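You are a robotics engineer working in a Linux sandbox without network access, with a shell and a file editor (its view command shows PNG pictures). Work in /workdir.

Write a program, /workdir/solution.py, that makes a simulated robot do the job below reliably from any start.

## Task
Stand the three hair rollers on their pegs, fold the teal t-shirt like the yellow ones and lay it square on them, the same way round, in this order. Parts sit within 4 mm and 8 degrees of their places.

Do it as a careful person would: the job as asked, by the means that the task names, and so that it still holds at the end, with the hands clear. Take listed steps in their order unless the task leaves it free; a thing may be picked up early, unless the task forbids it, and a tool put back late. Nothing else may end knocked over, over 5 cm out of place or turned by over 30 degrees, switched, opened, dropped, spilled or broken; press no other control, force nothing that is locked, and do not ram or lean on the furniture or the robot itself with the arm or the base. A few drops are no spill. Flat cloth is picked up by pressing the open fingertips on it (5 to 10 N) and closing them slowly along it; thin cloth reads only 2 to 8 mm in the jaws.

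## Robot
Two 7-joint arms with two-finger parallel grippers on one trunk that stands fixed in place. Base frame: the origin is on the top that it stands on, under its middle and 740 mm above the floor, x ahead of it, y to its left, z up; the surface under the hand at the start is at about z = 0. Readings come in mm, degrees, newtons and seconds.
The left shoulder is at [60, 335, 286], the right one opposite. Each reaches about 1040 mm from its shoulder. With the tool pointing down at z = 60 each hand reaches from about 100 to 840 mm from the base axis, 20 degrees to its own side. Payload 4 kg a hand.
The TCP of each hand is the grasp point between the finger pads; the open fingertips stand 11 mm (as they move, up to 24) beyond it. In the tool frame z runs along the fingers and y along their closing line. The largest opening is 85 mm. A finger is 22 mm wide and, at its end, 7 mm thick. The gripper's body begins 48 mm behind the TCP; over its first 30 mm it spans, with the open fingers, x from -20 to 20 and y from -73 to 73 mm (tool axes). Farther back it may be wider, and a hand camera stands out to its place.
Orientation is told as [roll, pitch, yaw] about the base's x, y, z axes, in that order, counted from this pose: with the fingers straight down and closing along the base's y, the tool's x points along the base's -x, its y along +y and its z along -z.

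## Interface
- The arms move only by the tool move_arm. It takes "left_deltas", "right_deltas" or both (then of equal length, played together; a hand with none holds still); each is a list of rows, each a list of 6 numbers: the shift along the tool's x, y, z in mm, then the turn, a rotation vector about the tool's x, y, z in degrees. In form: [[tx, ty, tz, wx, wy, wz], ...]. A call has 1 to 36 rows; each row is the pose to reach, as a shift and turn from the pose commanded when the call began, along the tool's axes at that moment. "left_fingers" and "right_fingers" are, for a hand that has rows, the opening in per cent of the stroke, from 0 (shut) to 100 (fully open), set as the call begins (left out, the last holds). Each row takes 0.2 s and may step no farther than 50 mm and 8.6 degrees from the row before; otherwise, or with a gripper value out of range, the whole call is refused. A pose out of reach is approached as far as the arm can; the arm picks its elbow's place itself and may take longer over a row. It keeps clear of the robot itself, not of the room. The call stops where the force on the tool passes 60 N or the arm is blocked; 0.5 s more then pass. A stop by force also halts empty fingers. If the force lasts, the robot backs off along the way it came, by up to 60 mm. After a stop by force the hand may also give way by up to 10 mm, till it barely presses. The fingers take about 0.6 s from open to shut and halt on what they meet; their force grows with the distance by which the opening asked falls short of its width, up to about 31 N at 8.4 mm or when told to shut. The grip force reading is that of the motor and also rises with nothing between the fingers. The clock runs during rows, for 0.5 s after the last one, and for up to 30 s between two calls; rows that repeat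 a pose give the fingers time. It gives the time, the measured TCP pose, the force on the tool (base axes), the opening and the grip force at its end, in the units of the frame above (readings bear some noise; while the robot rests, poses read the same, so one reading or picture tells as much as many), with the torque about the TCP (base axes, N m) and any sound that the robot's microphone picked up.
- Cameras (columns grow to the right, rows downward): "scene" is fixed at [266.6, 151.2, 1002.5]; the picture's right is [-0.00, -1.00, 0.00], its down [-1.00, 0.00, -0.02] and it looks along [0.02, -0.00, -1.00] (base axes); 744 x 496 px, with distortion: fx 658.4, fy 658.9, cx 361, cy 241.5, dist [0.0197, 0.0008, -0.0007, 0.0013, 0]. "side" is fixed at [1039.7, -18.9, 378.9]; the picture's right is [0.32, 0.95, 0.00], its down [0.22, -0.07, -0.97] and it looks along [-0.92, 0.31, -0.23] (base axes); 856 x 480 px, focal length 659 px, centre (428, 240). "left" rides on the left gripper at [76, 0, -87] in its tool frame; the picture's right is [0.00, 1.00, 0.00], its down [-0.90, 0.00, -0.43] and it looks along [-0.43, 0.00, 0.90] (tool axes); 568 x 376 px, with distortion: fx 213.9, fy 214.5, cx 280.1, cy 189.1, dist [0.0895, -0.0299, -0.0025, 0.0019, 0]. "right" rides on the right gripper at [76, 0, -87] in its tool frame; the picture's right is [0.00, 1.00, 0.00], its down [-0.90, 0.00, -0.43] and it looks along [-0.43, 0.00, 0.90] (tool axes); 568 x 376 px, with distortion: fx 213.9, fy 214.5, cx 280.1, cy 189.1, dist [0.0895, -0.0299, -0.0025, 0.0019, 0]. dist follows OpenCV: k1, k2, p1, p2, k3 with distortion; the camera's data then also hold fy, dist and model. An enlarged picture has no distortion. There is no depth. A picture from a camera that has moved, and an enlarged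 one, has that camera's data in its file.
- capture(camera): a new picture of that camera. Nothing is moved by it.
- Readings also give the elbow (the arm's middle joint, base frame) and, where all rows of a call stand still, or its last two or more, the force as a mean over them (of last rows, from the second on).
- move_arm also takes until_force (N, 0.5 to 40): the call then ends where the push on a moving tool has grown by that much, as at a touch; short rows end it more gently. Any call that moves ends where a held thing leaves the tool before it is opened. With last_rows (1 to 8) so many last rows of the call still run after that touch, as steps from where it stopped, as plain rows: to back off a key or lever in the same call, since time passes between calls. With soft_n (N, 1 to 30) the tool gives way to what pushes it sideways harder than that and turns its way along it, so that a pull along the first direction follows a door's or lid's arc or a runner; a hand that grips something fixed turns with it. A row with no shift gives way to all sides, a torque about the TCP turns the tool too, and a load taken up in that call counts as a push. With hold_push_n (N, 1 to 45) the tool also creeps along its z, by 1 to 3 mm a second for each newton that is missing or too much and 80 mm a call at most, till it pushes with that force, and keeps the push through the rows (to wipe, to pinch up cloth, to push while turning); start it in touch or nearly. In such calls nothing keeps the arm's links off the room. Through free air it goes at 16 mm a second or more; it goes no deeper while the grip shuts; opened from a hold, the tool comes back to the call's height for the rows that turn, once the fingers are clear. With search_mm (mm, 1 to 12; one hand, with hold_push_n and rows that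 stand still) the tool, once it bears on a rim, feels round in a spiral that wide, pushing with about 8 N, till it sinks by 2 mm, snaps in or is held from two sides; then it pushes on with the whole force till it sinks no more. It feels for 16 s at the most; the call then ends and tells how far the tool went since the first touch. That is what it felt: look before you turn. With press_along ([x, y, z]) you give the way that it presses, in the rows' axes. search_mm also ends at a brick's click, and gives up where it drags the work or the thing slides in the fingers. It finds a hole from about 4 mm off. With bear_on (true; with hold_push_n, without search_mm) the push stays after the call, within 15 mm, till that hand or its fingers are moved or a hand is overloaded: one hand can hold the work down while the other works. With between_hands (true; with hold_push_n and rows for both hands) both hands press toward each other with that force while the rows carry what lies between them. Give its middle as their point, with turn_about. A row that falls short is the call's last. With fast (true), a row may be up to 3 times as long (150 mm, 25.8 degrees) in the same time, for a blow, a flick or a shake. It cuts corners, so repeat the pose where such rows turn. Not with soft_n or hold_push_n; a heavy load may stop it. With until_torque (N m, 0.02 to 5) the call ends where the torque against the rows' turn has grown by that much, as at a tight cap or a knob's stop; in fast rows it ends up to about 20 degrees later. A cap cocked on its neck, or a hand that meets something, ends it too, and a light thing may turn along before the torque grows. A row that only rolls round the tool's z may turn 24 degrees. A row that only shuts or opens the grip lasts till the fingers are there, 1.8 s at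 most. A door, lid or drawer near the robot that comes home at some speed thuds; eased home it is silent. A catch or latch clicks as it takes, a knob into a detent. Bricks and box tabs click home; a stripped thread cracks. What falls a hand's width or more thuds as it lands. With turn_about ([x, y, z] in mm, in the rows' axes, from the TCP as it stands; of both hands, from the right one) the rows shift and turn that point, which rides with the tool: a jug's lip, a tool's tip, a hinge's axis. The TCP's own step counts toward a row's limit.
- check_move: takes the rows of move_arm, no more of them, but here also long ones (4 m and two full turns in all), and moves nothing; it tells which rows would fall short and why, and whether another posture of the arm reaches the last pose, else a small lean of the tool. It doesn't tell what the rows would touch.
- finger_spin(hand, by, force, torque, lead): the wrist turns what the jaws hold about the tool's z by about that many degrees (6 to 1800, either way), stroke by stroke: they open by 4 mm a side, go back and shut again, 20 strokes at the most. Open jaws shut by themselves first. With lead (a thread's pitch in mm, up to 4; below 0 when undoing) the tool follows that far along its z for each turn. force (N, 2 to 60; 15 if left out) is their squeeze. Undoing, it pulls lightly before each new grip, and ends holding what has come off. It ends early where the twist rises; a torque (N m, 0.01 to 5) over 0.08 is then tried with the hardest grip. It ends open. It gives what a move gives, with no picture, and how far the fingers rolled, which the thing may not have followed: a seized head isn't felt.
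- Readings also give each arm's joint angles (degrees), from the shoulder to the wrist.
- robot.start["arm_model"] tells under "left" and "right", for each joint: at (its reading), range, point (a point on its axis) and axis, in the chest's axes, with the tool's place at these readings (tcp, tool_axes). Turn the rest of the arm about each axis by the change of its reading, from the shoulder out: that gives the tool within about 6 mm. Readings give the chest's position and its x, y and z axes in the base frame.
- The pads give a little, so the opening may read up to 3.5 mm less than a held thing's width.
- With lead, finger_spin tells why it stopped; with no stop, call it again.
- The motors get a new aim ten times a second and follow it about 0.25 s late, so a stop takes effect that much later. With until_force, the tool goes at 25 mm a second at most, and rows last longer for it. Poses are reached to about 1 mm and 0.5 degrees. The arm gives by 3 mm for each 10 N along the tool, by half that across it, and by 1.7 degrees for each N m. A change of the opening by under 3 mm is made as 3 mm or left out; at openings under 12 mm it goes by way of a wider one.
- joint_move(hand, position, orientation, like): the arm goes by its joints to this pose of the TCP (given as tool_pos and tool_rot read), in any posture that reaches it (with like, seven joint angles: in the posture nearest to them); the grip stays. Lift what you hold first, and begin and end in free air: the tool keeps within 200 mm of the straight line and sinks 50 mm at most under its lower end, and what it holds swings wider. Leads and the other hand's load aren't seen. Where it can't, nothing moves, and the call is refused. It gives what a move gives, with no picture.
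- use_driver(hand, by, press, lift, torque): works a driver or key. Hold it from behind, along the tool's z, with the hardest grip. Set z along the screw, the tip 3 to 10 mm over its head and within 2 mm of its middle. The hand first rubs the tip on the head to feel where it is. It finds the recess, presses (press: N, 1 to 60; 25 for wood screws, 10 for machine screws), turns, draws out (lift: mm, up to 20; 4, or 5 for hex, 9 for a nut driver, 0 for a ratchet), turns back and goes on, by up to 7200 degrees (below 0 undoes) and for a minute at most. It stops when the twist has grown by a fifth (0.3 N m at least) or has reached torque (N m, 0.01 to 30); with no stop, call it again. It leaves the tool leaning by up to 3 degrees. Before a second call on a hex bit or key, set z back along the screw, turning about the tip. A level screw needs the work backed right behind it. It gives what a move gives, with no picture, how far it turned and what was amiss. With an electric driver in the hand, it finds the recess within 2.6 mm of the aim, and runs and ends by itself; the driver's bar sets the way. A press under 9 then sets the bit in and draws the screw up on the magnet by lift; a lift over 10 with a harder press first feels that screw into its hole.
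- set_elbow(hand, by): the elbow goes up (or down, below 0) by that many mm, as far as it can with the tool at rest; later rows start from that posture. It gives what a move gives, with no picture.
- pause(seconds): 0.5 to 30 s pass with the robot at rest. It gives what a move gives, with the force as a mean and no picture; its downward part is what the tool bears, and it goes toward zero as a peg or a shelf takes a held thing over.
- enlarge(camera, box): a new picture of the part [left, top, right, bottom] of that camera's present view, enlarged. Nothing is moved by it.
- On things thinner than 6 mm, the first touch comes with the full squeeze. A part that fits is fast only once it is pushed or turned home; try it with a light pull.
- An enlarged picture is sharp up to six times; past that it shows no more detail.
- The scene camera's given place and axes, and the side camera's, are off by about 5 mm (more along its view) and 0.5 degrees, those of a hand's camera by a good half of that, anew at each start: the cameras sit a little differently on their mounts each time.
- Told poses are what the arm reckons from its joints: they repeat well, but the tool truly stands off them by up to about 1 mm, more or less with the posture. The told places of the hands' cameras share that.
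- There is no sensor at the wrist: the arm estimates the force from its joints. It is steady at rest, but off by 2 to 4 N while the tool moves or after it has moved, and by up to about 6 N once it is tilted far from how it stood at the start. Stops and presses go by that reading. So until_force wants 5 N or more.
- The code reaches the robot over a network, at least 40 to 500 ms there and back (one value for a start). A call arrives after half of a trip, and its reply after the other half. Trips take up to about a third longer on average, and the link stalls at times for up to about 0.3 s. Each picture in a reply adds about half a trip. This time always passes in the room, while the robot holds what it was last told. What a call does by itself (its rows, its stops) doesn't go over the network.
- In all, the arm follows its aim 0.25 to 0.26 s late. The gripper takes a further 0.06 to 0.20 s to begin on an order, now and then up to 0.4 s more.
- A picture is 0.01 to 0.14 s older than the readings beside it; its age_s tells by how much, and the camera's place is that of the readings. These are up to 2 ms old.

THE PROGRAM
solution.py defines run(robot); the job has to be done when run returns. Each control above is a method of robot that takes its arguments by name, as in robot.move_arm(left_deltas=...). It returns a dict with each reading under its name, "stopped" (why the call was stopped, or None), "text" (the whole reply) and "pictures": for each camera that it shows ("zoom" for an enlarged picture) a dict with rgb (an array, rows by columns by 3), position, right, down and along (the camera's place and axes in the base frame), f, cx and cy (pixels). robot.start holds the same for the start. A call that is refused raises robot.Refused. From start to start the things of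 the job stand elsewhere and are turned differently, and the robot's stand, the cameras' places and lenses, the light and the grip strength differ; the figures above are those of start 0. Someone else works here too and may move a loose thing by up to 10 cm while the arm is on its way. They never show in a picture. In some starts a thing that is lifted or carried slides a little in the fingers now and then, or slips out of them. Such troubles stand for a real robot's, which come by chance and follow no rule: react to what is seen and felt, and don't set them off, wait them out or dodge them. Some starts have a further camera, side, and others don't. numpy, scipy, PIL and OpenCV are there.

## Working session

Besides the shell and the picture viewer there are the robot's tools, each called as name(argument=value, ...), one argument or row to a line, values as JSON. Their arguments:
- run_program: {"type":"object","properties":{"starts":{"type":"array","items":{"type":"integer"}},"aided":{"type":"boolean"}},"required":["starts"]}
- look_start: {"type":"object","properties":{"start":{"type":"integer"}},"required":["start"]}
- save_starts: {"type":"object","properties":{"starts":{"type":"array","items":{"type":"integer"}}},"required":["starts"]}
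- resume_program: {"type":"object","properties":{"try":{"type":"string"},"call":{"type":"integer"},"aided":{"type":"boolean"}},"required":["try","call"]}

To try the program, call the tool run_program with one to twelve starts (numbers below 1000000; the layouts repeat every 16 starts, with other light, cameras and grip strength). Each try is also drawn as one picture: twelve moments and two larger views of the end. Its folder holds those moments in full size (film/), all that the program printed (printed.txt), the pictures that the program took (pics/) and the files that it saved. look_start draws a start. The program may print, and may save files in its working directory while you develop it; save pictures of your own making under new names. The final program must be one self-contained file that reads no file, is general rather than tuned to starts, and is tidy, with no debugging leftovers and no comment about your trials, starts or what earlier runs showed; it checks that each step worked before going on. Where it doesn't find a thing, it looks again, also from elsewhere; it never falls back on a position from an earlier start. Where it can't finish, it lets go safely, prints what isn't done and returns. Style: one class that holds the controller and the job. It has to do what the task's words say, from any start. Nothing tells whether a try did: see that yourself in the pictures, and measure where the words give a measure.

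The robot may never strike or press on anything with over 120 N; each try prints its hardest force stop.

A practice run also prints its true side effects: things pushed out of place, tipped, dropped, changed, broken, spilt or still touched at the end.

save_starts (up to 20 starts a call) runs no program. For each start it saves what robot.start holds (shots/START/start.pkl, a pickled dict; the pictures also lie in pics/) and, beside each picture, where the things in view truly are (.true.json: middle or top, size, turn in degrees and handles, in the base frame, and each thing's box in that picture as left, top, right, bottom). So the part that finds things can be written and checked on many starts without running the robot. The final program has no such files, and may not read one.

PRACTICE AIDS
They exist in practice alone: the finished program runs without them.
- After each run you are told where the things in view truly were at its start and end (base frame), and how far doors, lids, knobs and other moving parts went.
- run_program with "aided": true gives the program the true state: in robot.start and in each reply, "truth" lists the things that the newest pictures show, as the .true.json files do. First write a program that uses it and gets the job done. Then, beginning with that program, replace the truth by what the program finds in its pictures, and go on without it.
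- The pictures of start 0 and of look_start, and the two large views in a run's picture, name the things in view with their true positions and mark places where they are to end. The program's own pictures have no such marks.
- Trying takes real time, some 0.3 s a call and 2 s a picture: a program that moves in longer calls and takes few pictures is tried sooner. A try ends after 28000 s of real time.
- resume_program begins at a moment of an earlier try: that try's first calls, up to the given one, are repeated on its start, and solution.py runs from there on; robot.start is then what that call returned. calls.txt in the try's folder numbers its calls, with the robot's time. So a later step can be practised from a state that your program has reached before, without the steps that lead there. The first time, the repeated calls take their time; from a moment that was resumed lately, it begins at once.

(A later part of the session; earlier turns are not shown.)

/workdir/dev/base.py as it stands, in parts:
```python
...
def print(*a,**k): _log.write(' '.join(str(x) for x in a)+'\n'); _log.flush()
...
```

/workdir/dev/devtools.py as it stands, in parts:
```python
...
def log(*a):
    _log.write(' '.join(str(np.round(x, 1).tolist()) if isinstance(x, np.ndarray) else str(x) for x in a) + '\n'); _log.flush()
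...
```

```bash
cd /workdir; cat dev/fold.py dev/devtools.py dev/x9.py; cat dev/final.py dev/sheet.py dev/sides.py dev/piles.py dev/mk.sh
```

```text
    # ---- cloth: seeing it on the table

    def work(self, u, v, z):
        return [*place(self.bench, u, v), z]

    def survey(self):
        """The shirt's outline on the map, from two looks of the left hand."""
        teal, best = np.zeros(GRID.shape[:2], bool), np.full(GRID.shape[:2], np.inf)
        rgb = np.zeros(GRID.shape[:2] + (3,), np.uint8)  # DEV
        self.lead({h: [self.above(h, 250)] for h in HANDS}, speed=110, jaws={h: 85 for h in HANDS})
        self.reset_postures()
        for point in (self.work(14, 339, 400), self.work(-12, 140, 290)):
            self.lead({"left": [point], "right": [PARK["right"]]}, {"left": self.bench[2] - 187, "right": -180}, 110, rest=1)
            self.last_look = picture = self.capture("left")
            slant = np.linalg.norm(GRID - picture["position"][:2], axis=-1) / picture["position"][2]
            better = top_view(picture, 4.0)[1] & (slant < best)
            teal[better], best[better] = self.mask(picture, "teal", 4.0)[better], slant[better]
            rgb[better] = top_view(picture, 4.0)[0][better]  # DEV
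        self.seen_rgb = rgb  # DEV
        self.shirt = ndimage.binary_fill_holes(largest(ndimage.binary_closing(teal, iterations=3)))
        return self.shirt

    def fit_edge(self, mask, frame, edge):
        """The frame near this one that lays the edge on the mask's outline best, and the mean gap that is left."""
        gap = np.minimum((ndimage.distance_transform_edt(mask) + ndimage.distance_transform_edt(~mask) - 0.5) * CELL, 14)
        middle = edge.mean(0)
        du, dv = (a.ravel() for a in np.meshgrid(np.arange(-66, 67, 3.0), np.arange(-54, 55, 3.0)))
        middles = place(frame, middle[0] + du, middle[1] + dv)
        turns = np.arange(-24, 25, 3.0)
        gaps = np.array([gap[cell(middles[:, None] + place(np.array([0, 0, frame[2] + t]), *(edge - middle).T))].mean(1) for t in turns])
        i, k = np.unravel_index((gaps + (du ** 2 + dv ** 2) / 5000 + turns[:, None] ** 2 / 800).argmin(), gaps.shape)
        return frame_through(middles[k], *middle, frame[2] + turns[i]), gaps[i, k]

    def fit_box(self, mask, near):
        """The frame (middle, heading near this one), width and length of the rectangle that fits the mask."""
        points = GRID[mask]

        def bounds(h):
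            return np.percentile(local(np.array([0, 0, h]), points), [2, 98], axis=1)
        h = min(near + np.arange(-44, 45), key=lambda h: np.diff(bounds(h), axis=0).prod())
        low, high = bounds(h)
        return np.r_[place(np.array([0, 0, h]), *(low + high) / 2), h], *((high - low) / 0.96)

    def centred(self, mask, top):
        """The shirt's frame, shifted so that its middle line runs between the two tips of the collar."""
        patch = mask[cell(place(top, *np.meshgrid(np.arange(-90, 91), np.arange(425, 500))))]
        edge = ndimage.gaussian_filter1d(patch.argmin(0).astype(float), 2)
        return np.r_[place(top, (edge[:65].argmax() - 90 + edge[116:].argmax() + 26) / 2, 0), top[2]]

    def border(self, mask, start, direction):
        """Where the cloth ends, going from a place on it in this direction."""
        way = start + np.outer(np.arange(0, 300), direction)
        return way[np.argmin(np.r_[mask[cell(way)][:-1], False])]

    def enlarge(self, picture, point, reach):
        """A sharper picture of the square round the point."""
        pixels = project(picture, point + reach * np.array([[1, 1, 0], [1, -1, 0], [-1, 1, 0], [-1, -1, 0]]))
        size = np.array(picture["rgb"].shape[1::-1])
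        box = np.r_[np.clip(pixels.min(0), 0, size - 40), np.clip(pixels.max(0), 40, size)]
        return self.robot.enlarge(camera=picture["camera"], box=[int(v) for v in box])["pictures"]["zoom"]

    def neckline(self, picture, point, towards, z):
        """How plainly the stitched arc of a front neckline shows round the point, open towards this heading."""
        steps = np.arange(-110.0, 111.0)
        rgb, _ = top_view(picture, z, place(np.r_[point, towards], *np.meshgrid(steps, steps)), hand=False)
        level = cv2.GaussianBlur(np.log(rgb[..., 1] + np.float32(5)), (0, 0), 1.3)
        shifts = np.stack(np.meshgrid(np.arange(-24, 25, 1.5), np.arange(-15, 25, 1.5)), -1).reshape(-1, 1, 2)
        rays = along(np.linspace(-140, -25, 48)).T
        scores = []
        for radii in itertools.product((55, 60, 65), (50, 57, 63)):
            inner, on, outer = (cv2.remap(level, *np.moveaxis(110 + shifts + rays * np.add(radii, d), -1, 0).astype(np.float32), cv2.INTER_LINEAR)
                                for d in (-5.5, 0, 5.5))
            dark = np.clip(np.minimum(inner, outer) - on, -0.03, 0.06).reshape(len(shifts), 8, -1).mean(2)
            scores.append(np.sort(dark, 1)[:, 2:6].mean(1).max())
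        return 100 * max(scores)

    def frontness(self, top):
        """How plainly the front neckline shows on the shirt that was just surveyed; top is its frame at the collar."""
        zoom = self.enlarge(self.last_look, np.r_[place(top, 0, 430), 4], 95)
        return self.neckline(zoom, place(top, 0, 460), top[2], 4)

    def look_at_pile(self, point):
        hand = self.nearer_hand(point)
        ways = {h: self.line(h, [self.above(h, 250), [point[0] - 20, point[1], 380] if h == hand else PARK[h]], -180) for h in HANDS}
        ways[hand][-1][3:5] = 0
        self.move(ways, step=110, turn=22, rest=1, jaws={hand: 85})
        return self.capture(hand)

    def find_pile(self):
        """Look at the yellow shirts from above; their frame heads from the collar to the fold."""
        def hints():
            if self.pile is not None:
                yield self.pile[:2]
            for picture in self.views():
                yield from self.blobs(self.mask(picture, "yellow", PILE_TOP), 6000, 90000)[:1]
        for hint in hints():
            for _ in range(3):
                picture = self.look_at_pile(hint)
                mask = ndimage.binary_fill_holes(largest(self.mask(picture, "yellow", PILE_TOP - 4)))
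                if mask.sum() * CELL ** 2 < 6000:
                    break
                frame, width, length = self.fit_box(mask, 0 if self.pile is None else self.pile[2])
                self.note("pile", frame, width, length)
                self.show(top_view(picture, 45)[0], mask)
                if dist(hint, frame[:2]) < 45 and 180 < min(width, length) and max(width, length) < 260:
                    if self.pile is None:
                        zoom = self.enlarge(picture, np.r_[frame[:2], PILE_TOP], 150)
                        ends = {h: self.neckline(zoom, frame[:2] - 100 * along(h), h + 180, PILE_TOP - 2) for h in frame[2] + [0, 90, 180, -90]}
                        self.note("collar", list(ends.items()))
                        frame[2] = max(ends, key=ends.get)
                    self.pile = frame
                    return
                hint = frame[:2]
        raise RuntimeError("the yellow shirts were not found")

    # ---- cloth: folding

    def choose_bench(self):
        """The shirt is folded between the arms, or farther out and crosswise where it would sweep over the rollers."""
        self.bench, self.shift = np.array([75.0, 75.0, 7.0]), np.zeros(3)
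        if local(self.bench, self.stand[1][0])[0] < 150:
            self.bench, self.shift = np.array([400.0, -95.0, 90.0]), np.array([110.0, 90.0, 0.0])

    def pair(self, span, rows, lead=0.0, taper=1.0):
        """Ways for the hands that hold the shirt along the bench; each row is u, the height and a shift along the bench.

        The left hand, at the hem, goes ahead by lead; taper shrinks its arc over the far fold.
        """
        return {"left": [self.work(100 + taper * (u - 100) + lead, 250 + span / 2 + out, taper * z) for u, z, out in rows],
                "right": [self.work(u, 250 - span / 2 + out, z) for u, z, out in rows]}

    def hold_up(self, length):
        """Bring the held edge of this length over the bench and draw it just taut; gives the span of the hands."""
        rows = [(-100, 430, 50)]
        self.lead(self.pair(min(self.span(), length - 10), rows), {"left": self.left_yaw(self.bench[2] - 180), "right": self.bench[2] - 180}, 60)
        slack = self.lead(self.pair(length + 20, rows), speed=2.5, until_force=5)
        self.note("span", self.span(), length)
        return self.span() - (0 if slack else 10)

    def lift(self, near, far, opening):
        """Lift the shirt with the right hand at its shoulder and the left one at its hem; gives the span of the hands."""
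        clear = GRID[self.is_clear(GRID)]
        near, far = (clear[np.linalg.norm(clear - point, axis=1).argmin()] for point in (near, far))
        self.note("grips", near, far)
        yaw, self.left_turn = heading(far - near) - 180, 0
        if not self.pinch({"right": (near, yaw, 40), "left": (far, yaw, opening)}):
            raise RuntimeError("the shirt's edge was missed")
        self.lead({"right": [[*near, 200]], "left": [[*far, 200]]}, speed=60)
        return self.hold_up(max(dist(near, far), 380))

    def lay(self, ways, speed):
        """Lead both hands down to the table and let the cloth go there."""
        if not self.lead(ways, None, speed, rest=1):
            raise RuntimeError("the hands did not get down to the table")
        self.release(HANDS, 40, 90)

    def turn_over(self, span, lead):
        """Draw the shirt, which hangs between the hands, onto the table from the right."""
        self.lead(self.pair(span, [(-280, 445, 20)], lead), speed=55, rest=3)
        self.capture("side")  # DEV
        self.lay(self.pair(span, [(-260, 400, 15), (-100, 235, 6), (70, 70, 0), (106, 34, 0)], lead), 36)

    def lay_strip(self, span):
        """Draw the far side of the hanging shirt onto the table and lay the middle back over it, with the near side under."""
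        self.lead(self.pair(span, [(-200, 430, 35)]), speed=55, rest=3)
        self.lead(self.pair(span, [(-160, 388, 35), (20, 258, 35), (122, 194, 35)], taper=0.96), speed=30, rest=2)
        self.lay(self.pair(span, [(72, 190, 32), (25, 163, 30), (-47, 99, 26), (-81, 40, 24)], taper=0.96), 24)

    def fold_sides(self, slack):
        """Turn the shirt over until it lies smooth with its front up, and fold both sides under; False if it does not lie open."""
        before = np.inf
        for flips in range(7):
            mask = self.survey()
            if mask.sum() * CELL ** 2 < 70000 or mask[cell(self.pile[:2])]:
                return False
            frame = frame_through(GRID[mask].mean(0), 40, 245, self.bench[2] + 180)
            (top, top_gap), (hem, hem_gap) = self.fit_edge(mask, frame, SHOULDER[22:]), self.fit_edge(mask, frame, HEM)
            length = dist(place(top, FOLD, 440), place(hem, FOLD, 0))
            self.note("ends", top, hem, top_gap, hem_gap, length)
            self.show(self.seen_rgb, mask, lines=[place(top, *SHOULDER[22:].T), place(hem, *HEM.T)])
            if top_gap > 6.5 or flips == 6:
                return False
            top = self.centred(mask, top)
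            front = self.frontness(top)
            up, down = along(top[2]), -along(hem[2])
            if (front > 3.6 or front > max(before + 0.6, 2.6 - flips / 6)) and max(top_gap - 1, hem_gap) < 3.2 + slack + flips / 2 and 410 < length < 480:
                self.lay_strip(self.lift(self.border(mask, place(top, FOLD, 390), up) - 24 * up,
                                         self.border(mask, place(hem, FOLD - 4, 60), down) - 24 * down, 50))
                return True
            corner = place(hem, 150, 28) if hem_gap < 4.5 else self.tip(mask, along(self.bench[2] - 50), 22)[0]
            self.turn_over(self.lift(self.border(mask, place(top, 120, 380), up) - 22 * up, corner, 44), 35)
            before = front

    def check_strip(self, mask, slack):
        """The frame of the folded strip, with its origin at the collar, if it is straight, of the right width and front up."""
        frame, width, length = self.fit_box(mask, self.bench[2])
        u, v = local(frame, GRID[mask])
        rows = [u[np.abs(v - at) < 10] for at in np.linspace(50 - length / 2, length / 2 - 30, 16)]
        crooked = np.abs(np.array([(-row.min(), row.max()) for row in rows if len(row)]) - FOLD - 1).max()
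        frame[:2] = place(frame, 0, np.percentile(v, 0.3))
        top = self.centred(mask, frame_through(frame[:2], 0, 470, frame[2] + 180))
        off, front = abs(local(frame, place(top, 0, 456))[0]), self.frontness(top)
        self.note("strip", frame, width, length, crooked, off, front)
        self.show(self.seen_rgb, mask, lines=[place(top, *COLLAR.T)])
        return frame if max(crooked, off) < 15 + 4 * slack and 430 < length < 495 and front > 2.2 - slack / 2 else None

    def move_to_pile(self, strip):
        """Lift the strip by its middle, so that it hangs folded in half, and lay it on the pile."""
        pile = frame_through(place(self.pile, 0, 105), 0, 105, self.pile[2] + 2)  # the far flap spreads more than the near one
        sides = {"left": 70, "right": -70}
        if abs(pile[2] - strip[2]) > 50 or any(dist(pile[:2], self.shoulder[h][:2]) > 780 for h in HANDS):
            sides = {self.nearer_hand(pile[:2]): 0}
        if self.single: sides = {self.nearer_hand(pile[:2]): 0}  # DEV

        def carry(frame, rows, speed, **options):
            """Each row is v, the height and the hands' lean towards the collar; two hands keep the fold taut and lean apart."""
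            ways = {}
            for hand, u in sides.items():
                way = np.array([self.at(hand, [*place(frame, 1.07 * u, v), z], frame[2] - 270, -lean * along(frame[2])) for v, z, lean in rows])
                inwards = -np.sign(u) * along(frame[2] + 90)
                way[:, 3:5] += np.outer(np.maximum(12 - way[:, 3:5] @ inwards, 0), inwards)
                ways[hand] = way
            return self.move(ways, step=speed, **options) and all(map(self.holds, self.holding))

        middle = 242
        done = (self.pinch({h: (place(strip, u, middle), strip[2] - 270, self.single or 50) for h, u in sides.items()}, 1, 12 * (len(sides) - 1))
                and carry(strip, [(middle, 150, 0), (middle, 320, 0)], 32))
        self.capture("side")  # DEV
        halfway = (np.r_[place(strip, 0, middle), strip[2]] + np.r_[place(pile, 0, -135), pile[2]]) / 2
        if len(sides) == 1:
            halfway[:2] += 90 * along(strip[2] - 90)
        done = (done and carry(halfway, [(0, 340, 0)], 45) and carry(pile, [(-135, 320, 0)], 45, rest=3)
                and carry(pile, [(-120, 285, 0), (-70, 235, 5), (30, 150, 15), (105, 87, 25)], 28, rest=1))
        self.capture("side")  # DEV
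        self.release(sides, 44, 90)
        if len(sides) == 2:
            apart = unit(self.pose["left"][:2] - self.pose["right"][:2])
            self.move({h: self.pose[h] + [*(45 * SIDE[h] * apart), 50, 0, 0, 0] for h in HANDS})
        return done

    def lies_on_pile(self):
        """Whether the folded shirt covers the pile squarely, with nothing sticking out and its collar over their collars."""
        picture, z = self.look_at_pile(self.pile[:2]), PILE_TOP + 17
        mask = ndimage.binary_fill_holes(largest(self.mask(picture, "teal", z)))
        if not mask.any():
            return False
        outer, body = (np.percentile(local(self.pile, GRID[mask]), [cut, 100 - cut], axis=1) for cut in (0.05, 2))
        body += 0.021 * (body - body[::-1])
        edges = np.outer([-0.5, 0.5], PILE_SIZE)
        misfit = max(np.abs(outer - edges).max(), np.abs(body - edges).max(), np.abs(np.diff(outer, axis=0) - PILE_SIZE).max())
        zoom = self.enlarge(picture, np.r_[self.pile[:2], z], 160)
        front = self.neckline(zoom, place(self.pile, 0, -118), self.pile[2] + 180, z)
        self.note("final", outer, body, misfit, np.abs(outer - body).max(), front)
        self.end_zoom = zoom  # DEV
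        return misfit < 25 and np.abs(outer - body).max() < 15 and front > 2.5

    def do_shirt(self):
        self.choose_bench()
        self.find_pile()
        strips = 0
        while self.reply["time"] < LAST_ROUND:
            try:
                if self.holding:
                    self.unfold()
                if not self.fold_sides(strips):
                    self.pick_up()
                    continue
                mask = self.survey()
                if not mask.any():
                    continue
                self.capture("side")  # DEV
                strip = self.check_strip(mask, strips)
                strips += 1
                if strip is None:
                    frame, width, length = self.fit_box(mask, self.bench[2])
                    self.turn_over(self.lift(*(place(frame, 14 - width / 2, v) for v in (52 - length / 2, length / 2 - 26)), 40), 0)
                    continue
                self.find_pile()
                if self.move_to_pile(strip) and self.lies_on_pile():
                    return
                if self.reply["time"] > LAST_REFOLD:
                    break
            except RuntimeError as trouble:
                self.note("LOST", trouble)
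                held = len(self.holding)
                self.holding = set(filter(self.holds, self.holding))
                if (held, len(self.holding)) != (2, 1):
                    self.put_down()
        raise RuntimeError("the teal shirt does not lie neatly folded on the pile")

    # ---- the job

    def run(self):
        left_to_do = ["stand the hair rollers on their pegs", "fold the teal shirt onto the yellow ones"]
        try:
            self.reset_postures()
            self.do_rollers()
            self.note("ROLLERS", self.reply["time"])
            left_to_do.pop(0)
            self.do_shirt()
            self.note("END")
            left_to_do = ["keep the hair rollers on their pegs"]
            self.do_rollers()
        except (RuntimeError, self.robot.Refused) as trouble:
            self.note("FAILED", trouble)
            print(f"Not done: {'; '.join(left_to_do)} ({trouble})")
            self.put_down()
        for hand in HANDS:
            self.park(hand)


import os, time, pickle, re
_log = open('log.txt', 'a')
def log(*a):
    _log.write(' '.join(str(np.round(x, 1).tolist()) if isinstance(x, np.ndarray) else str(x) for x in a) + '\n'); _log.flush()
_m = re.search(r'start(\d+)', os.getcwd())
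START = int(_m.group(1)) if _m else -1
class Spy:
    cap = 1e9
    def __init__(s, robot):
        s.r = robot; s.start = robot.start; s.Refused = robot.Refused; s.n = 0; s.truth = None; s.t = robot.start.get('time', 0); s.things = {}
    def __getattr__(s, name):
        def call(**k):
            if s.t > s.cap: s.cap = 1e9; raise TimeoutError('dev limit')
            t = time.time(); L = getattr(s.r, name)(**k); s.n += 1
            for x in L.get('truth', []) or []:
                if 'teal' in x['name']: s.truth = x
            if 'time' in L:
                hs = [h for h in HANDS if h + '_deltas' in k or k.get('hand') == h]
                n = len(k[hs[0] + '_deltas']) if name == 'move_arm' else 0
                I = lambda v: ','.join('%.0f' % a for a in v)
                log('#%d %s n=%d t=%.1f dt=%.1f real=%.0f' % (s.n, name[:4], n, L['time'], L['time'] - s.t, time.time() - t),
                    *['%s %s F%s w%.1f E%s J%s' % (h[0].upper(), I(L[h + '_tool_pos']), I(L[h + '_contact_force']), L[h + '_grip_width'], I(L[h + '_elbow'][:2]), I(L[h + '_joint angles'])) for h in hs],
                    (L['stopped'] or '')[:110], *[l[:400] for l in L['text'].split('\n') if re.search('hardest|sound|heard|short|reach', l)])
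                s.t = L['time']
            else:
                log('#%d %s %s' % (s.n, name, k.get('camera', '')), *([np.array(s.truth['own_corners'], int), np.array(s.truth['neck'], int), s.truth['lies_open']] if s.truth and name == 'capture' else []))
            return L
        return call
class Dev(Job):
    k = 0
    end_zoom = None
    single = {1: 50, 3: 70, 13: 50, 14: 36}.get(START % 16)
    def capture(self, camera):
        if camera == 'side':
            try: return self.robot.capture(camera=camera)
            except self.robot.Refused: return None
        self.last = super().capture(camera)
        return self.last
    def note(self, *a):
        def f(x):
            if isinstance(x, np.ndarray): return np.round(x, 1).tolist()
            if isinstance(x, (list, tuple)): return [f(y) for y in x]
            if isinstance(x, (float, np.floating)): return round(float(x), 2)
            return x
        log(*[f(x) for x in a])
    def pinch(self, grips, *a, **k):
        r = super().pinch(grips, *a, **k)
        return r
    def stretch(self, *a, **k):
        span = super().stretch(*a, **k)
        self.robot.capture(camera='scene'); tr = self.robot.truth
        if tr:
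            P = np.array(tr['own_corners'] + [tr['neck']]); N = ['hem1', 'hem2', 'slv?1', 'slv?2', 'neck']
            log('HELD', *['%s=%s(%.0f)' % (h[0], N[np.linalg.norm(P - self.pose[h][:3], axis=1).argmin()], np.linalg.norm(P - self.pose[h][:3], axis=1).min()) for h in HANDS])
        return span
    def zoom(self, camera, point, r=100):
        pic = self.last
        px = project(pic, np.array([[point[0] + a, point[1] + b, 5] for a in (-r, r) for b in (-r, r)]))
        box = [int(v) for v in (*np.maximum(px.min(0), 0), *np.minimum(px.max(0), pic['rgb'].shape[1::-1]))]
        return self.robot.enlarge(camera=camera, box=box)['pictures']['zoom']
    def show(self, rgb, mask=None, marks=(), lines=(), name=''):
        im = np.ascontiguousarray(rgb[..., ::-1]); self.k += 1
        tr = self.robot.truth
        with open('v%02d.pkl' % self.k, 'wb') as f: pickle.dump(dict(rgb=rgb, mask=mask, truth=tr, call=self.robot.n), f)
        px = lambda p: (int((p[1] - MAP_Y[0]) / CELL), int((p[0] - MAP_X[0]) / CELL))
        if mask is not None:
            cv2.drawContours(im, cv2.findContours(mask.astype(np.uint8), cv2.RETR_LIST, cv2.CHAIN_APPROX_NONE)[0], -1, (255, 255, 255), 1)
        if tr:
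            for p, c in zip(tr['own_corners'] + [tr['neck']], [(0, 0, 255), (0, 140, 255), (255, 0, 0), (255, 200, 0), (255, 0, 255)]):
                cv2.circle(im, px(p), 4, c, -1 if p[2] < 70 else 1)
        for p in marks: cv2.drawMarker(im, px(p), (0, 255, 0), cv2.MARKER_CROSS, 10, 1)
        for l in lines: cv2.polylines(im, [np.array([px(p) for p in l])], False, (0, 255, 255), 1)
        im = np.ascontiguousarray(im[::-1, ::-1])
        cv2.imwrite('v%02d.png' % self.k, im)
        log('view', self.k, name)
    def enlarge(self, *a):
        self.z = super().enlarge(*a); return self.z
    def frontness(self, f):
        tr = self.robot.truth; score = super().frontness(f); face, n = None, np.zeros(3)
        if tr:
            h1, h2 = np.array(tr['own_corners'][:2]); n = np.array(tr['neck'])
            face = float(np.cross(h2 - h1, n - (h1 + h2) / 2)[2]) > 0
        self.nz = getattr(self, 'nz', 0) + 1
        pickle.dump((self.z, f.copy(), bool(face), n), open('z%02d.pkl' % self.nz, 'wb'))
        log('FRONT %.1f' % score, {None: '?', True: 'F', False: 'B'}[face], *(['%.0f' % local(f, n)[0]] if tr else []))
        return score

def run(robot):
    j = Dev(Spy(robot))
    shirt, lies = j.do_shirt, j.lies_on_pile
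    def do_shirt():
        j.robot.cap = j.robot.t + CAP
        shirt()
        j.robot.cap = 1e9
    def lies_on_pile():
        ok = lies()
        j.capture('side'); log('TRUE', ok, j.robot.truth)
        pickle.dump(j.end_zoom, open('end.pkl', 'wb'))
        return True
    j.do_shirt, j.lies_on_pile = do_shirt, lies_on_pile
    try:
        j.run()
    except TimeoutError as e:
        log('FAILED', e); print(e)
CAP = 520 if START % 16 == 8 else 380
import sys,glob,pickle,cv2,numpy as np,re,json
sys.path.insert(0,'/workdir/dev')
from core import *
def pile_of(s):
    best=None
    for f in glob.glob(f'/workdir/shots/{s%16}/pics/*.true.json'):
        t=json.load(open(f))
        for x in (t if isinstance(t,list) else t.get('things',t)):
            if 'yellow' in x['name'] and x['centre'][2]>35: best=x
    return np.array([*best['centre'][:2],best['yaw']-90])
ims=[]
for d in sorted(glob.glob(f'/workdir/runs/{sys.argv[1]}_start*/end.pkl'),key=lambda d:int(re.findall(r'start(\d+)',d)[0])):
    s=re.findall(r'start(\d+)',d)[0]
    if len(sys.argv)>2 and s not in sys.argv[2].split(','): continue
    p=pickle.load(open(d,'rb')); fr=pile_of(int(s))
    if abs(fr[2])>90: fr[2]-=180
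    st=np.arange(170,-170,-1.0)
    rgb,seen=top_view(p,68,place(fr,*np.meshgrid(st,st)),hand=False)
    c=chroma(rgb); m=ndimage.binary_fill_holes(largest((c[...,0]<-0.2)&seen))
    u=st[np.nonzero(m)[1]]; v=st[np.nonzero(m)[0]]
    print(s,'u',np.percentile(u,[0,2,98,100]).round(),'v',np.percentile(v,[0,2,98,100]).round(),'fill %.2f'%(m.sum()/np.ptp(u)/np.ptp(v)))
    im=rgb[...,::-1].astype(np.float32)
    im=np.ascontiguousarray(np.clip(im*135/np.percentile(im[...,1][m],80),0,255).astype(np.uint8))
    cv2.rectangle(im,(170-107,170-122),(170+107,170+122),(0,0,255),1); cv2.line(im,(170,300),(170,320),(0,0,255),1)
    cv2.putText(im,'s'+s,(3,14),0,0.5,(255,255,255),1); ims.append(im)
while len(ims)%4: ims.append(ims[0]*0)
cv2.imwrite('/tmp/b.png',np.vstack([np.hstack(ims[i:i+4]) for i in range(0,len(ims),4)]))
import sys,glob,cv2,numpy as np,os
# sheet.py RUN views(comma or 'all' or negative) [starts] [scale] [cols]
run=sys.argv[1]; views=sys.argv[2]; starts=sys.argv[3].split(',') if len(sys.argv)>3 and sys.argv[3]!='-' else None
sc=float(sys.argv[4]) if len(sys.argv)>4 else 0.8; cols=int(sys.argv[5]) if len(sys.argv)>5 else 4
ims=[]
for d in sorted(glob.glob(f'/workdir/runs/{run}_*start*'),key=lambda d:int(''.join(c for c in d.split('start')[1].split('_')[0] if c.isdigit()))):
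    s=d.split('start')[1].split('_')[0]
    if starts and s not in starts: continue
    fs=sorted(glob.glob(d+'/v[0-9]*.png'))
    if views!='all':
        sel=[]
        for v in views.split(','):
            if ':' in v: a,b=v.split(':'); sel+=fs[int(a)-1 if int(a)>0 else int(a):int(b) if b else None]
            else:
                i=int(v)-1 if int(v)>0 else int(v); sel.append(fs[i] if -len(fs)<=i<len(fs) else None)
        fs=sel
    for f in fs:
        im=cv2.imread(f) if f else np.zeros((460,660,3),np.uint8)
        if im.shape[:2]==(460,660): im=im[100:410,150:600] if int(s)%16!=8 else im[40:350,40:490]
        else: im=cv2.resize(im,(450,310))
        im=np.clip(im*(130/max(np.percentile(im[...,1],85),40)),0,255).astype(np.uint8)
        im=cv2.resize(im,None,fx=sc,fy=sc,interpolation=cv2.INTER_AREA if sc<1 else cv2.INTER_CUBIC)
        cv2.putText(im,f's{s} {os.path.basename(f)[:-4] if f else ""}',(3,14),0,0.5,(255,255,255),1); ims.append(im)
while len(ims)%cols: ims.append(ims[0]*0)
cv2.imwrite('/tmp/a.png',np.vstack([np.hstack(ims[i:i+cols]) for i in range(0,len(ims),cols)]))
import sys,glob,cv2,numpy as np
# sides.py RUN s:i,i,.. s:i ...  (i = index of side picture, from 1)
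ims=[]
for a in sys.argv[2:]:
    s,idx=a.split(':'); fs=sorted(glob.glob(f'/workdir/runs/{sys.argv[1]}_start{s}/pics/*side*.png'))
    for i in idx.split(','):
        if abs(int(i))>=len(fs): continue
        im=cv2.imread(fs[int(i)])[40:480,0:560].astype(np.float32)
        im=cv2.resize(np.clip(im*170/np.percentile(im[...,1],85),0,255).astype(np.uint8),(380,298),interpolation=cv2.INTER_AREA)
        cv2.putText(im,f's{s} {fs[int(i)].split("/")[-1][:3]}',(3,14),0,0.5,(0,0,255),1); ims.append(im)
while len(ims)%4: ims.append(ims[0]*0)
cv2.imwrite('/tmp/a.png',np.vstack([np.hstack(ims[i:i+4]) for i in range(0,len(ims),4)]))
import sys,glob,re,json,numpy as np
sys.path.insert(0,'/workdir/dev')
from core import *
def pile_of(s):
    best=None
    for f in glob.glob(f'/workdir/shots/{s%16}/pics/*.true.json'):
        for x in json.load(open(f))['things']:
            if 'yellow' in x['name'] and x['centre'][2]>35: best=x
    return best and np.array([*best['centre'][:2],(best['yaw'])%180-90])
for d in sorted(glob.glob(f'/workdir/runs/{sys.argv[1]}_start*/log.txt')):
    s=int(re.findall(r'start(\d+)',d)[0]); P=pile_of(s)
    if P is None: continue
    out=[]
    for l in open(d):
        if l.startswith('pile'):
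            f=np.array(eval(l[5:l.index(']')+1])); w=l.split()[-2:]
            out.append('u%+.0f v%+.0f h%+.0f %.0fx%.0f'%(*local(P,f),f[2]-P[2],*map(float,w)))
        if l.startswith('TRUE') and '{' in l:
            t=eval(l[l.index('{'):]); out.append('| centre u%+.0f v%+.0f'%local(P,np.array(t['centre']))+' neck u%+.0f v%+.0f'%local(P,np.array(t['neck']))+' corners '+' '.join('%.0f,%.0f'%local(P,np.array(c)) for c in t['corners'])+' hem '+' '.join('%.0f,%.0f'%local(P,np.array(c)) for c in t['own_corners'][:2]))
    print(s,' ; '.join(out))
#!/bin/bash
cd /workdir; cat dev/core.py dev/rollers.py dev/cloth.py dev/fold.py dev/devtools.py "$1" > solution.py; python3 -m py_compile solution.py && echo built
```

```bash
cd /workdir; python3 dev/final.py 028 80,82,83,84,87,92,93; python3 dev/piles.py 028; python3 dev/sheet.py 028 all 90,81 0.6 6; grep -h -A3 -B3 "#91 " runs/028_start94/log.txt; grep -h "#56 " runs/028_start152/log.txt; grep -h "#36 " runs/028_start168/log.txt
```

```text
80 u [-109.  -98.   89.   96.] v [-125. -111.  111.  119.] fill 0.90
82 u [-117. -109.   90.  106.] v [-130. -114.  111.  121.] fill 0.86
83 u [-106.  -90.   67.   77.] v [-160. -142.   89.  101.] fill 0.74
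84 u [-106.  -98.  105.  117.] v [-124. -112.  108.  117.] fill 0.89
87 u [-102.  -92.   94.   99.] v [-125. -110.  112.  118.] fill 0.92
92 u [-112. -100.  107.  119.] v [-127. -113.  113.  120.] fill 0.87
93 u [-122. -102.  103.  121.] v [-126. -116.  102.  116.] fill 0.66
80 u+1 v-1 h-1 198x222 ; u-0 v+1 h-2 199x222 ; u+0 v+1 h-2 198x221 ; | centre u-2 v+2 neck u+11 v-114 corners 90,118 92,-117 -101,-112 -95,100 hem -56,-121 26,-83
81 u+2 v+3 h-2 198x219
82 u-1 v-11 h-5 202x198 ; u-2 v+3 h-1 199x221 ; u-2 v+3 h-2 199x220 ; | centre u-3 v+3 neck u-17 v-122 corners -99,106 93,117 72,-124 -114,-107 hem -52,-116 53,-67
83 u+1 v+2 h-2 200x223 ; u+1 v+1 h-2 200x223 ; | centre u-10 v-40 neck u+2 v-133 corners 36,91 71,-147 -93,-123 -56,81 hem -92,-91 10,-64
84 u+3 v+1 h-1 197x218 ; u+3 v+1 h-2 197x218 ; | centre u+2 v-0 neck u-15 v-119 corners -95,111 89,114 106,-103 -107,-115 hem -16,-109 61,-64
87 u+4 v+3 h-2 198x219 ; u+4 v+3 h-2 199x219 ; | centre u+3 v+4 neck u+2 v-121 corners -94,108 95,115 86,-122 -93,-116 hem -44,-109 54,-74
90 u-1 v+1 h-2 198x222 ; u-1 v+2 h-2 199x221
92 u+3 v+5 h-2 199x220 ; u+2 v+4 h-2 199x221 ; u+2 v+4 h-2 199x221 ; | centre u+3 v-5 neck u-4 v-124 corners -94,109 90,115 112,-115 -113,-111 hem -46,-114 59,-78
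93 u+3 v+6 h-2 201x221 ; u+3 v+6 h-2 201x221 ; | centre u-6 v-26 neck u+36 v-120 corners -26,109 116,-71 87,-127 -127,-87 hem 5,-56 50,-56
94 u-0 v+3 h-2 199x220
#90 capture right [[211, 286, 168], [221, 71, 2], [362, -139, 55], [362, 51, 1]] [195, -157, 42] 0.34
view 4 
trailing 7.02 12.06
#91 move n=7 t=157.2 dt=3.4 real=46 R 341,-165,74 F0,-1,5 w41.6 E366,-427 J-16,51,-72,126,63,55,32 stopped in row 7 (right hand): the force on the tool passed its limit at 60 N (the readings are from after the stops so far: 1, the hardest at 60 N
LOST the hands did not get to the shirt
#92 move n=4 t=159.7 dt=2.5 real=53 R 341,-166,165 F0,-0,1 w60.0 E312,-455 J-24,43,-85,120,48,66,42  stops so far: 1, the hardest at 60 N
#93 move n=17 t=163.8 dt=4.1 real=71 R 359,-300,380 F1,1,1 w60.0 E117,-400 J-45,13,-64,87,9,97,-19  stops so far: 1, the hardest at 60 N
#56 move n=3 t=94.6 dt=4.7 real=7 R 295,-155,73 F-1,0,3 w29.2 E303,-312 J6,36,-35,120,18,44,135 stopped in row 3 (right hand): it sank and bears again, or is held from two sides; the commanded pose is now t
#36 move n=9 t=63.7 dt=2.7 real=2 R 107,-252,165 F1,1,-1 w46.5 E99,-274 J60,9,3,138,-1,61,74  right hand out of reach, approached as far as the arm can: row 7 (row 7: the arm would meet the robot's body; short by 16.0 mm and 16.0 degrees)
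```

View /tmp/b.png

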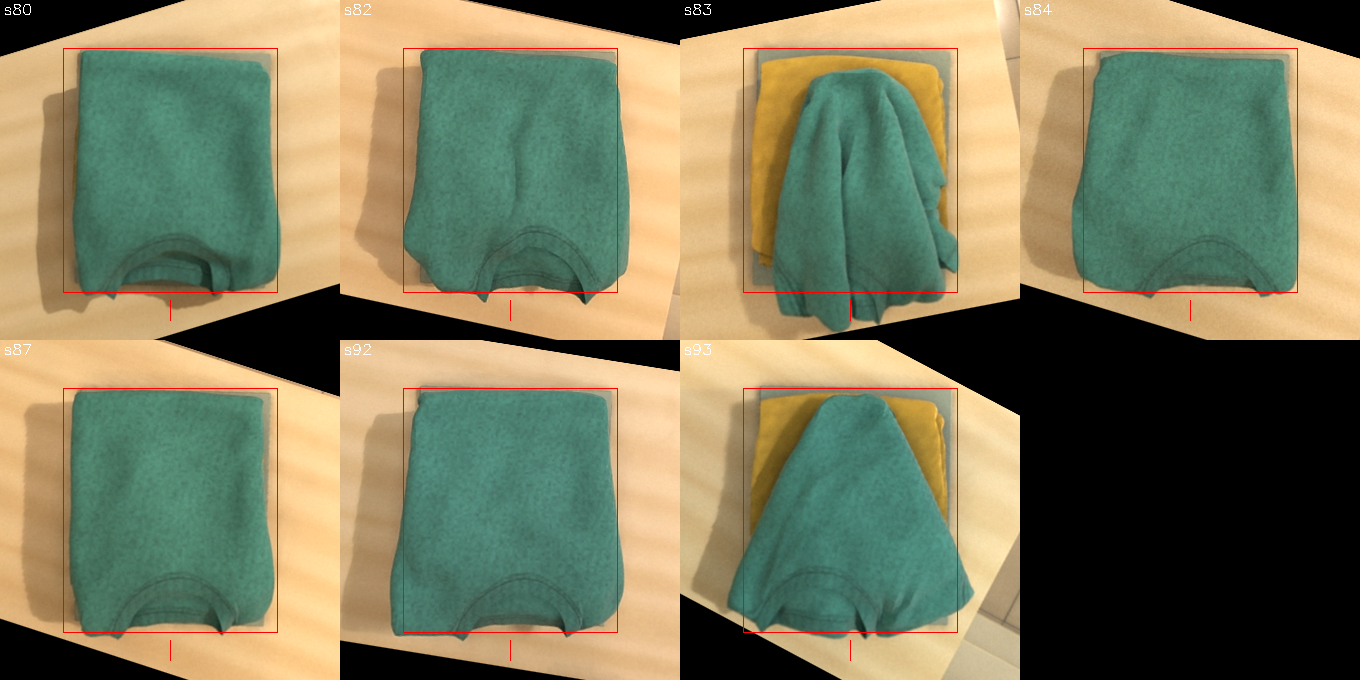

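View /tmp/a.png

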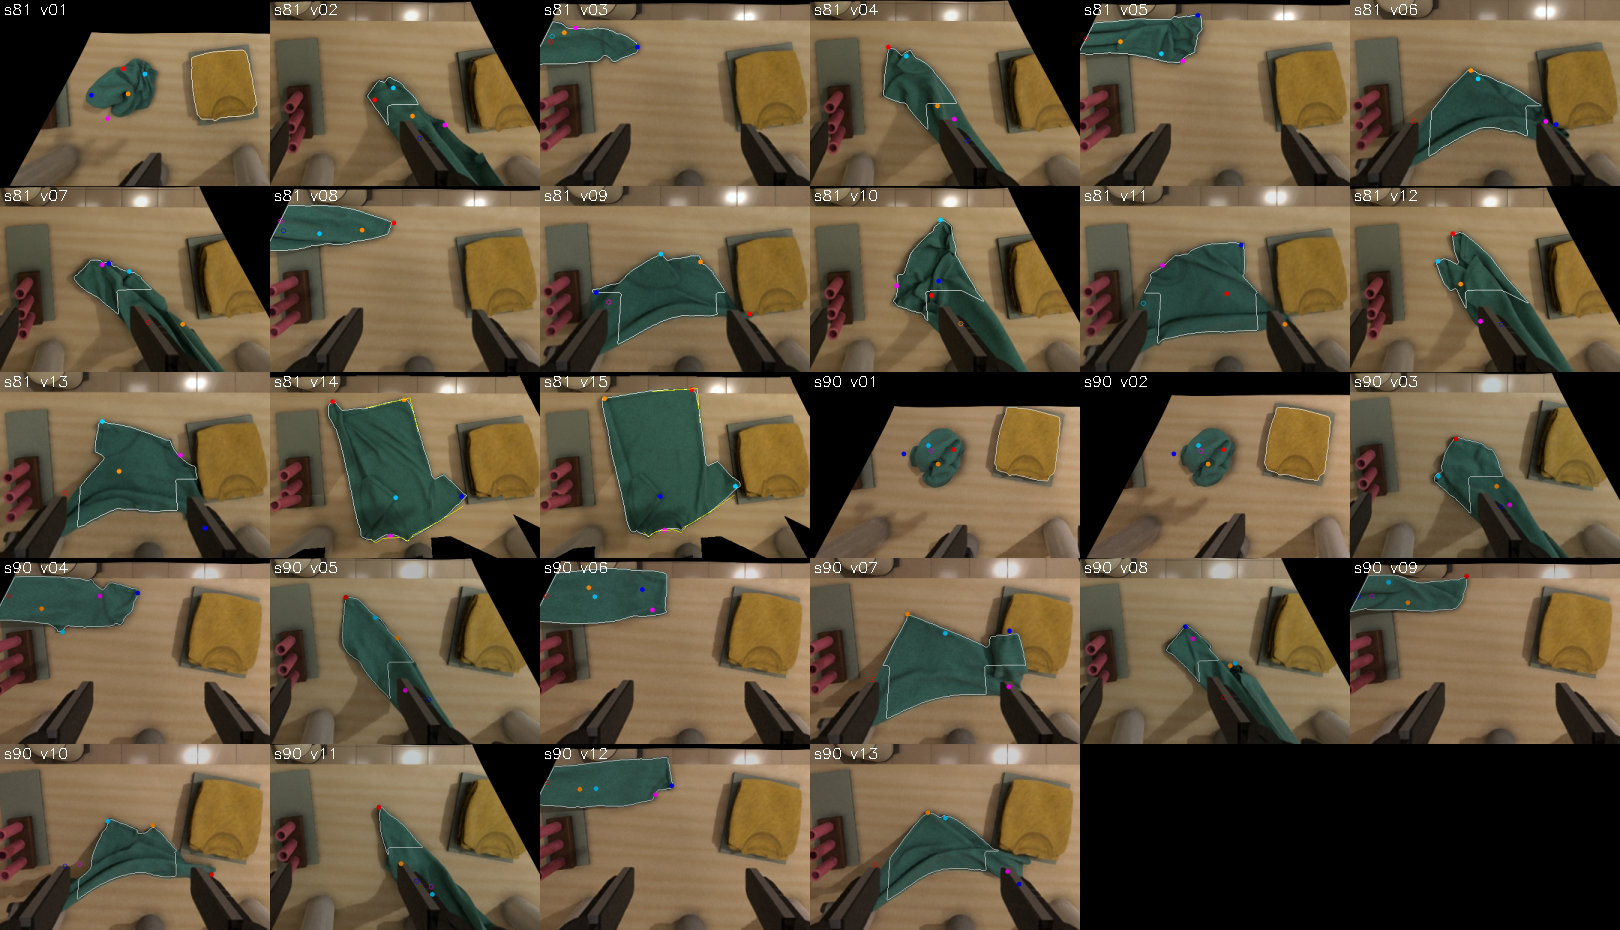

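```bash
cd /workdir; cat > dev/trail.py <<'E'
import glob,re
rows=[]
for f in sorted(glob.glob('/workdir/runs/02[4-8]_start*/log.txt')):
    L=[l.strip() for l in open(f) if not l.startswith('#')]
    for i,l in enumerate(L):
        if l.startswith('trailing'):
            g,m=map(float,l.split()[1:3])
            if m-g<2.5 or g>7.5: continue
            held=[x for x in L[:i] if x.startswith('HELD')][-1:]
            nxt=L[i+1:i+4]
            sp=[x for x in nxt if x.startswith('span')][:1]; en=[x for x in nxt if x.startswith('ends')][:1]
            rows.append((g,m,f.split('/')[-2],held and held[0][5:],sp and sp[0][5:], en and en[0].split()[-3:]))
for r in sorted(rows): print(*r)
E
python3 dev/trail.py; cat dev/x8.py; ls runs/028_start168; grep -n "strip\|pile" runs/028_start168/log.txt; tail -32 runs/028_start168/log.txt | cut -c1-200
```

```text
1.79 11.12 027_start69 l=hem1(41) r=slv?1(22) 422.0 402 ['2.71', '1.38', '440.5']
1.95 11.81 026_start49 l=hem1(27) r=slv?1(27) 422.0 402 ['2.93', '1.87', '445.36']
2.08 10.96 025_start35 l=hem2(34) r=slv?2(28) 422.0 402 ['2.22', '1.24', '446.5']
2.21 10.92 027_start69 l=hem1(29) r=slv?1(26) 422.0 402 ['2.19', '1.32', '429.54']
2.27 10.56 025_start34 l=hem1(40) r=slv?1(22) 396.93 402 ['2.72', '2.48', '435.49']
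2.45 11.13 027_start77 l=hem1(30) r=slv?1(20) 422.0 402 ['3.54', '1.53', '442.07']
2.46 11.18 025_start33 l=hem1(36) r=slv?1(19) 422.0 402 ['2.16', '2.11', '440.37']
2.6 11.03 025_start37 l=hem1(33) r=slv?1(30) 422.0 402 ['2.72', '1.27', '455.03']
2.74 10.91 026_start52 l=hem1(35) r=slv?1(29) 422.0 402 ['2.64', '6.83', '397.65']
2.89 11.23 026_start53 l=hem1(29) r=slv?1(29) 422.0 402 ['4.02', '1.79', '449.01']
3.07 11.06 027_start70 l=hem1(29) r=slv?1(17) 422.0 402 ['3.02', '7.08', '398.91']
3.1 11.16 028_start81 l=hem1(25) r=slv?1(18) 422.0 402 ['4.29', '2.2', '439.02']
3.1 11.75 025_start47 l=hem1(31) r=slv?1(31) 422.0 402 ['2.74', '1.25', '447.35']
3.17 11.22 026_start58 l=hem1(26) r=slv?1(31) 422.0 402 ['2.47', '5.86', '386.54']
3.24 10.99 028_start84 l=hem1(32) r=slv?1(28) 416.45 402 ['3.72', '1.61', '435.71']
3.39 11.41 027_start78 l=hem1(22) r=slv?1(20) 422.0 402 ['2.89', '1.87', '451.61']
3.44 11.48 027_start69 l=hem1(30) r=slv?1(28) 422.0 402 ['3.04', '2.47', '450.08']
3.56 10.89 028_start83 l=hem1(27) r=slv?1(27) 422.0 402 ['2.73', '1.57', '434.63']
3.6 10.77 027_start75 l=hem1(24) r=slv?1(48) 422.0 402 ['3.69', '1.62', '438.5']
3.68 10.8 028_start80 l=hem1(34) r=slv?1(23) 422.0 402 ['1.87', '2.2', '434.83']
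3.69 11.96 027_start71 l=hem1(21) r=slv?1(39) 422.0 402 ['3.69', '1.4', '444.91']
3.7 11.21 028_start92 l=hem1(30) r=slv?1(24) 422.0 402 ['2.82', '1.13', '430.18']
3.76 11.07 027_start79 l=hem1(30) r=slv?1(29) 422.0 402 ['3.03', '1.72', '443.91']
3.78 11.69 026_start61 l=hem1(29) r=slv?1(14) 422.0 402 ['2.59', '1.06', '447.64']
3.97 12.12 028_start82 l=slv?2(28) r=slv?1(19) 353.82 402 []
4.07 11.2 027_start136 l=hem2(47) r=slv?2(29) 422.0 402 ['2.27', '2.22', '443.5']
4.09 11.11 026_start51 l=hem1(32) r=slv?1(24) 422.0 402 ['2.75', '2.54', '426.38']
4.23 10.45 025_start36 l=hem1(28) r=slv?1(30) 422.0 402 ['3.69', '1.77', '431.19']
4.24 11.07 026_start57 l=hem1(25) r=slv?1(29) 422.0 402 ['3.29', '1.35', '441.7']
4.26 11.15 025_start45 l=hem1(31) r=slv?1(24) 422.0 402 ['3.18', '1.49', '434.45']
4.27 10.85 025_start32 l=hem1(33) r=slv?1(26) 422.0 402 ['2.63', '5.94', '366.56']
4.34 10.93 028_start87 l=hem1(37) r=slv?1(26) 422.0 402 ['2.1', '2.52', '441.13']
4.42 12.16 028_start90 l=hem1(31) r=neck(70) 383.41 402 []
4.46 10.98 028_start152 l=hem2(21) r=slv?2(24) 422.0 402 ['2.36', '1.3', '450.69']
4.5 10.05 026_start48 l=hem1(36) r=slv?1(22) 403.88 402 ['5.01', '4.17', '391.79']
4.58 11.48 026_start72 l=hem1(21) r=slv?1(25) 422.0 402 ['2.53', '1.8', '441.98']
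4.62 10.99 025_start38 l=hem2(26) r=slv?2(30) 422.0 402 ['2.47', '1.47', '437.0']
4.66 10.86 027_start64 l=hem1(29) r=slv?1(45) 422.0 402 ['2.07', '5.22', '380.78']
4.67 11.02 027_start120 l=hem2(21) r=slv?2(31) 422.0 402 ['2.27', '3.98', '444.77']
4.75 11.53 028_start94 l=hem2(28) r=slv?2(55) 422.0 402 ['1.58', '1.43', '437.05']
4.8 11.42 026_start62 l=hem2(29) r=slv?2(36) 422.0 402 ['2.27', '1.3', '444.24']
4.87 12.01 028_start93 l=hem1(32) r=neck(130) 422.0 402 ['4.5', '2.65', '454.27']
4.99 12.1 027_start69 l=hem1(26) r=slv?1(54) 422.0 402 ['5.83', '1.57', '431.47']
5.4 11.14 027_start73 l=hem1(32) r=slv?1(61) 422.0 402 ['2.37', '2.82', '442.95']
5.55 9.3 028_start82 l=hem1(34) r=slv?1(28) 335.27 402 ['3.63', '2.19', '411.61']
5.66 10.6 028_start81 l=hem1(33) r=slv?1(102) 422.0 402 []
5.76 11.03 028_start168 l=hem1(32) r=slv?1(20) 422.0 402 ['4.25', '3.11', '440.82']
5.76 11.21 026_start62 l=hem2(30) r=slv?2(44) 560.0 []
5.76 11.75 026_start52 l=hem1(32) r=slv?1(20) 560.0 []
6.12 11.76 026_start55 l=hem1(19) r=slv?1(63) 546.8 []
6.19 10.63 025_start41 l=hem1(26) r=slv?1(109) 497.6 []
6.31 9.33 027_start66 l=hem1(28) r=slv?1(22) 422.0 402 ['4.7', '1.9', '438.31']
6.36 11.85 025_start38 l=hem1(28) r=slv?1(30) 551.21 []
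6.41 12.23 028_start90 l=slv?1(28) r=hem1(57) 406.76 402 []
6.69 10.39 025_start38 l=hem2(22) r=neck(135) 522.0 []
6.69 10.92 028_start90 l=hem1(24) r=slv?1(21) 394.62 402 []
6.87 12.09 025_start39 l=hem1(32) r=slv?1(81) 530.1 []
6.92 11.77 025_start41 l=hem2(31) r=slv?2(122) 539.1 []
7.02 12.06 028_start94 l=hem1(33) r=neck(49) [] []
7.33 12.09 026_start55 l=hem1(21) r=neck(114) 492.5 []

def run(robot):
    j = Dev(Spy(robot))
    try:
        j.robot.cap = 200
        j.reset_postures()
        if START % 16 == 8: j.do_rollers()
        else: j.find_stand()
        log('ROLLERS %.0f' % j.robot.t)
        j.choose_bench(); j.find_pile(); j.survey(); j.show(j.seen_rgb, j.shirt); j.find_pile()
        j.holds = lambda *a: True
        pinch = j.pinch
        j.pinch = lambda g, z, s: pinch(g, 130, s)
        global PILE_TOP
        PILE_TOP = 49
        j.move_to_pile(np.array([455., -100, 90]) if START % 16 == 8 else np.array([110., 80, 7]))
        j.look_at_pile(j.pile[:2]); j.survey()
    except (RuntimeError, TimeoutError) as e:
        log('FAILED', e); print(e)
calls.txt
end.pkl
film
film.png
log.txt
pics
printed.txt
solution.py
v01.pkl
v01.png
v02.pkl
v02.png
v03.pkl
v03.png
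v04.pkl
v04.png
v05.pkl
v05.png
v06.pkl
v06.png
v07.pkl
v07.png
v08.pkl
v08.png
v09.pkl
v09.png
v10.pkl
v10.png
v11.pkl
v11.png
v12.pkl
v12.png
v13.pkl
v13.png
z01.pkl
z02.pkl
z03.pkl
93:pile [189.2, 537.5, 16.0] 196.32 223.97
97:pile [187.3, 537.4, 16.0] 196.63 221.55
262:strip [417.6, -65.1, 91.0] 178.65 468.67 7.93 7.0 5.23
266:pile [187.1, 537.3, 196.0] 197.2 221.64
#210 capture side [[440, 400, 11], [374, 404, 2], [461, 72, 1], [367, 54, 5]] [405, -58, 2] 0.47
#211 enlarge left
FRONT 5.2 F -5
strip [417.6, -65.1, 91.0] 178.65 468.67 7.93 7.0 5.23
view 12 
#212 move n=9 t=409.1 dt=5.3 real=4 L 168,537,380 F1,1,1 w84.8 E-108,388 J17,-26,48,104,19,94,30 R 360,-300,379 F0,-1,-2 w85.2 E103,-332 J4,6,-2,88,0,96,-6 
#213 capture left [[440, 400, 11], [374, 404, 2], [461, 72, 1], [367, 54, 5]] [405, -58, 2] 0.47
pile [187.1, 537.3, 196.0] 197.2 221.64
view 13 
#214 move n=7 t=411.6 dt=2.5 real=2 L 414,177,50 F0,1,0 w50.0 E256,189 J37,35,19,118,-21,31,-3 
#215 move n=2 t=412.7 dt=1.1 real=6 L 414,176,25 F1,-0,4 w50.0 E276,186 J35,38,16,119,-23,27,-1 
#216 move n=3 t=414.7 dt=2.0 real=17 L 414,176,28 F1,-0,3 w4.0 E273,185 J36,38,17,118,-23,27,-2 
#217 move n=10 t=417.4 dt=2.7 real=24 L 413,177,320 F1,-0,-1 w4.0 E123,277 J45,11,26,93,-5,77,-19 
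#218 capture side [[454, 238, 52], [380, 258, 62], [328, 183, 58], [427, 174, 59]] [401, 144, 75] 0.13
#219 move n=7 t=419.8 dt=2.4 real=17 L 454,382,339 F2,-1,-1 w4.0 E157,289 J27,14,45,88,-10,82,-36 
#220 move n=10 t=422.5 dt=2.7 real=17 L 314,582,320 F1,-0,-0 w4.0 E144,326 J9,11,64,98,-10,78,-51 
#221 move n=15 t=426.7 dt=4.2 real=38 L 86,508,88 F3,-0,-1 w4.0 E26,560 J-97,33,38,143,-48,55,72 
#222 capture side [[240, 588, 60], [238, 513, 51], [328, 474, 31], [300, 622, 45]] [308, 563, 56] 0.24
#223 move n=4 t=428.9 dt=2.2 real=13 L 35,517,163 F0,-1,-2 w44.0 E37,484 J-96,21,46,132,-31,70,57 
#224 move n=9 t=431.8 dt=2.9 real=3 L 168,537,380 F0,0,1 w85.2 E15,263 J-60,-11,2,103,1,88,62 R 360,-300,379 F1,-1,-2 w85.2 E103,-333 J4,6,-2,88,0,96,-6 
#225 capture left [[242, 589, 60], [238, 513, 51], [327, 476, 27], [300, 623, 42]] [310, 562, 52] 0.24
#226 enlarge left
final [[-112.4, -134.6], [104.9, 106.9]] [[-104.2, -126.8], [96.5, 97.9]] 21.06 8.93 0.37
#227 capture side [[242, 589, 60], [238, 513, 51], [327, 476, 27], [300, 623, 42]] [310, 562, 52] 0.24
TRUE False {'name': 'teal t-shirt', 'centre': [215.0, 549.0, 71.0], 'corners': [[87.0, 539.0, 74.0], [151.0, 451.0, 71.0], [345.0, 473.0, 51.0], [260.0, 687.0, 47.0]], 'top_z': 104.0, 'own_corners': [
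END
#228 move n=11 t=436.0 dt=4.2 real=4 R 317,-141,270 F2,0,-1 w85.2 E238,-428 J-26,30,-90,106,30,77,122 
#229 set_ n=0 t=438.1 dt=2.1 real=2 R 316,-141,270 F1,-0,-0 w85.2 E135,-354 J-12,11,-56,107,10,69,146  right hand out of reach, approached as far as the arm can: row 1
#230 capture right [[242, 589, 60], [238, 513, 51], [327, 476, 27], [300, 623, 42]] [310, 562, 52] 0.24
stand [[[188.3, -162.2], True], [[243.0, -158.6], True], [[296.5, -155.4], True]] 1.6
#231 join n=0 t=442.0 dt=3.9 real=4 L 450,490,400 F0,0,1 w85.2 E145,416 J-42,17,-30,72,9,93,15 
#232 join n=0 t=450.5 dt=8.5 real=10 R 360,-300,380 F0,0,-2 w85.2 E47,-334 J-8,-2,-13,94,-0,87,-5 
```

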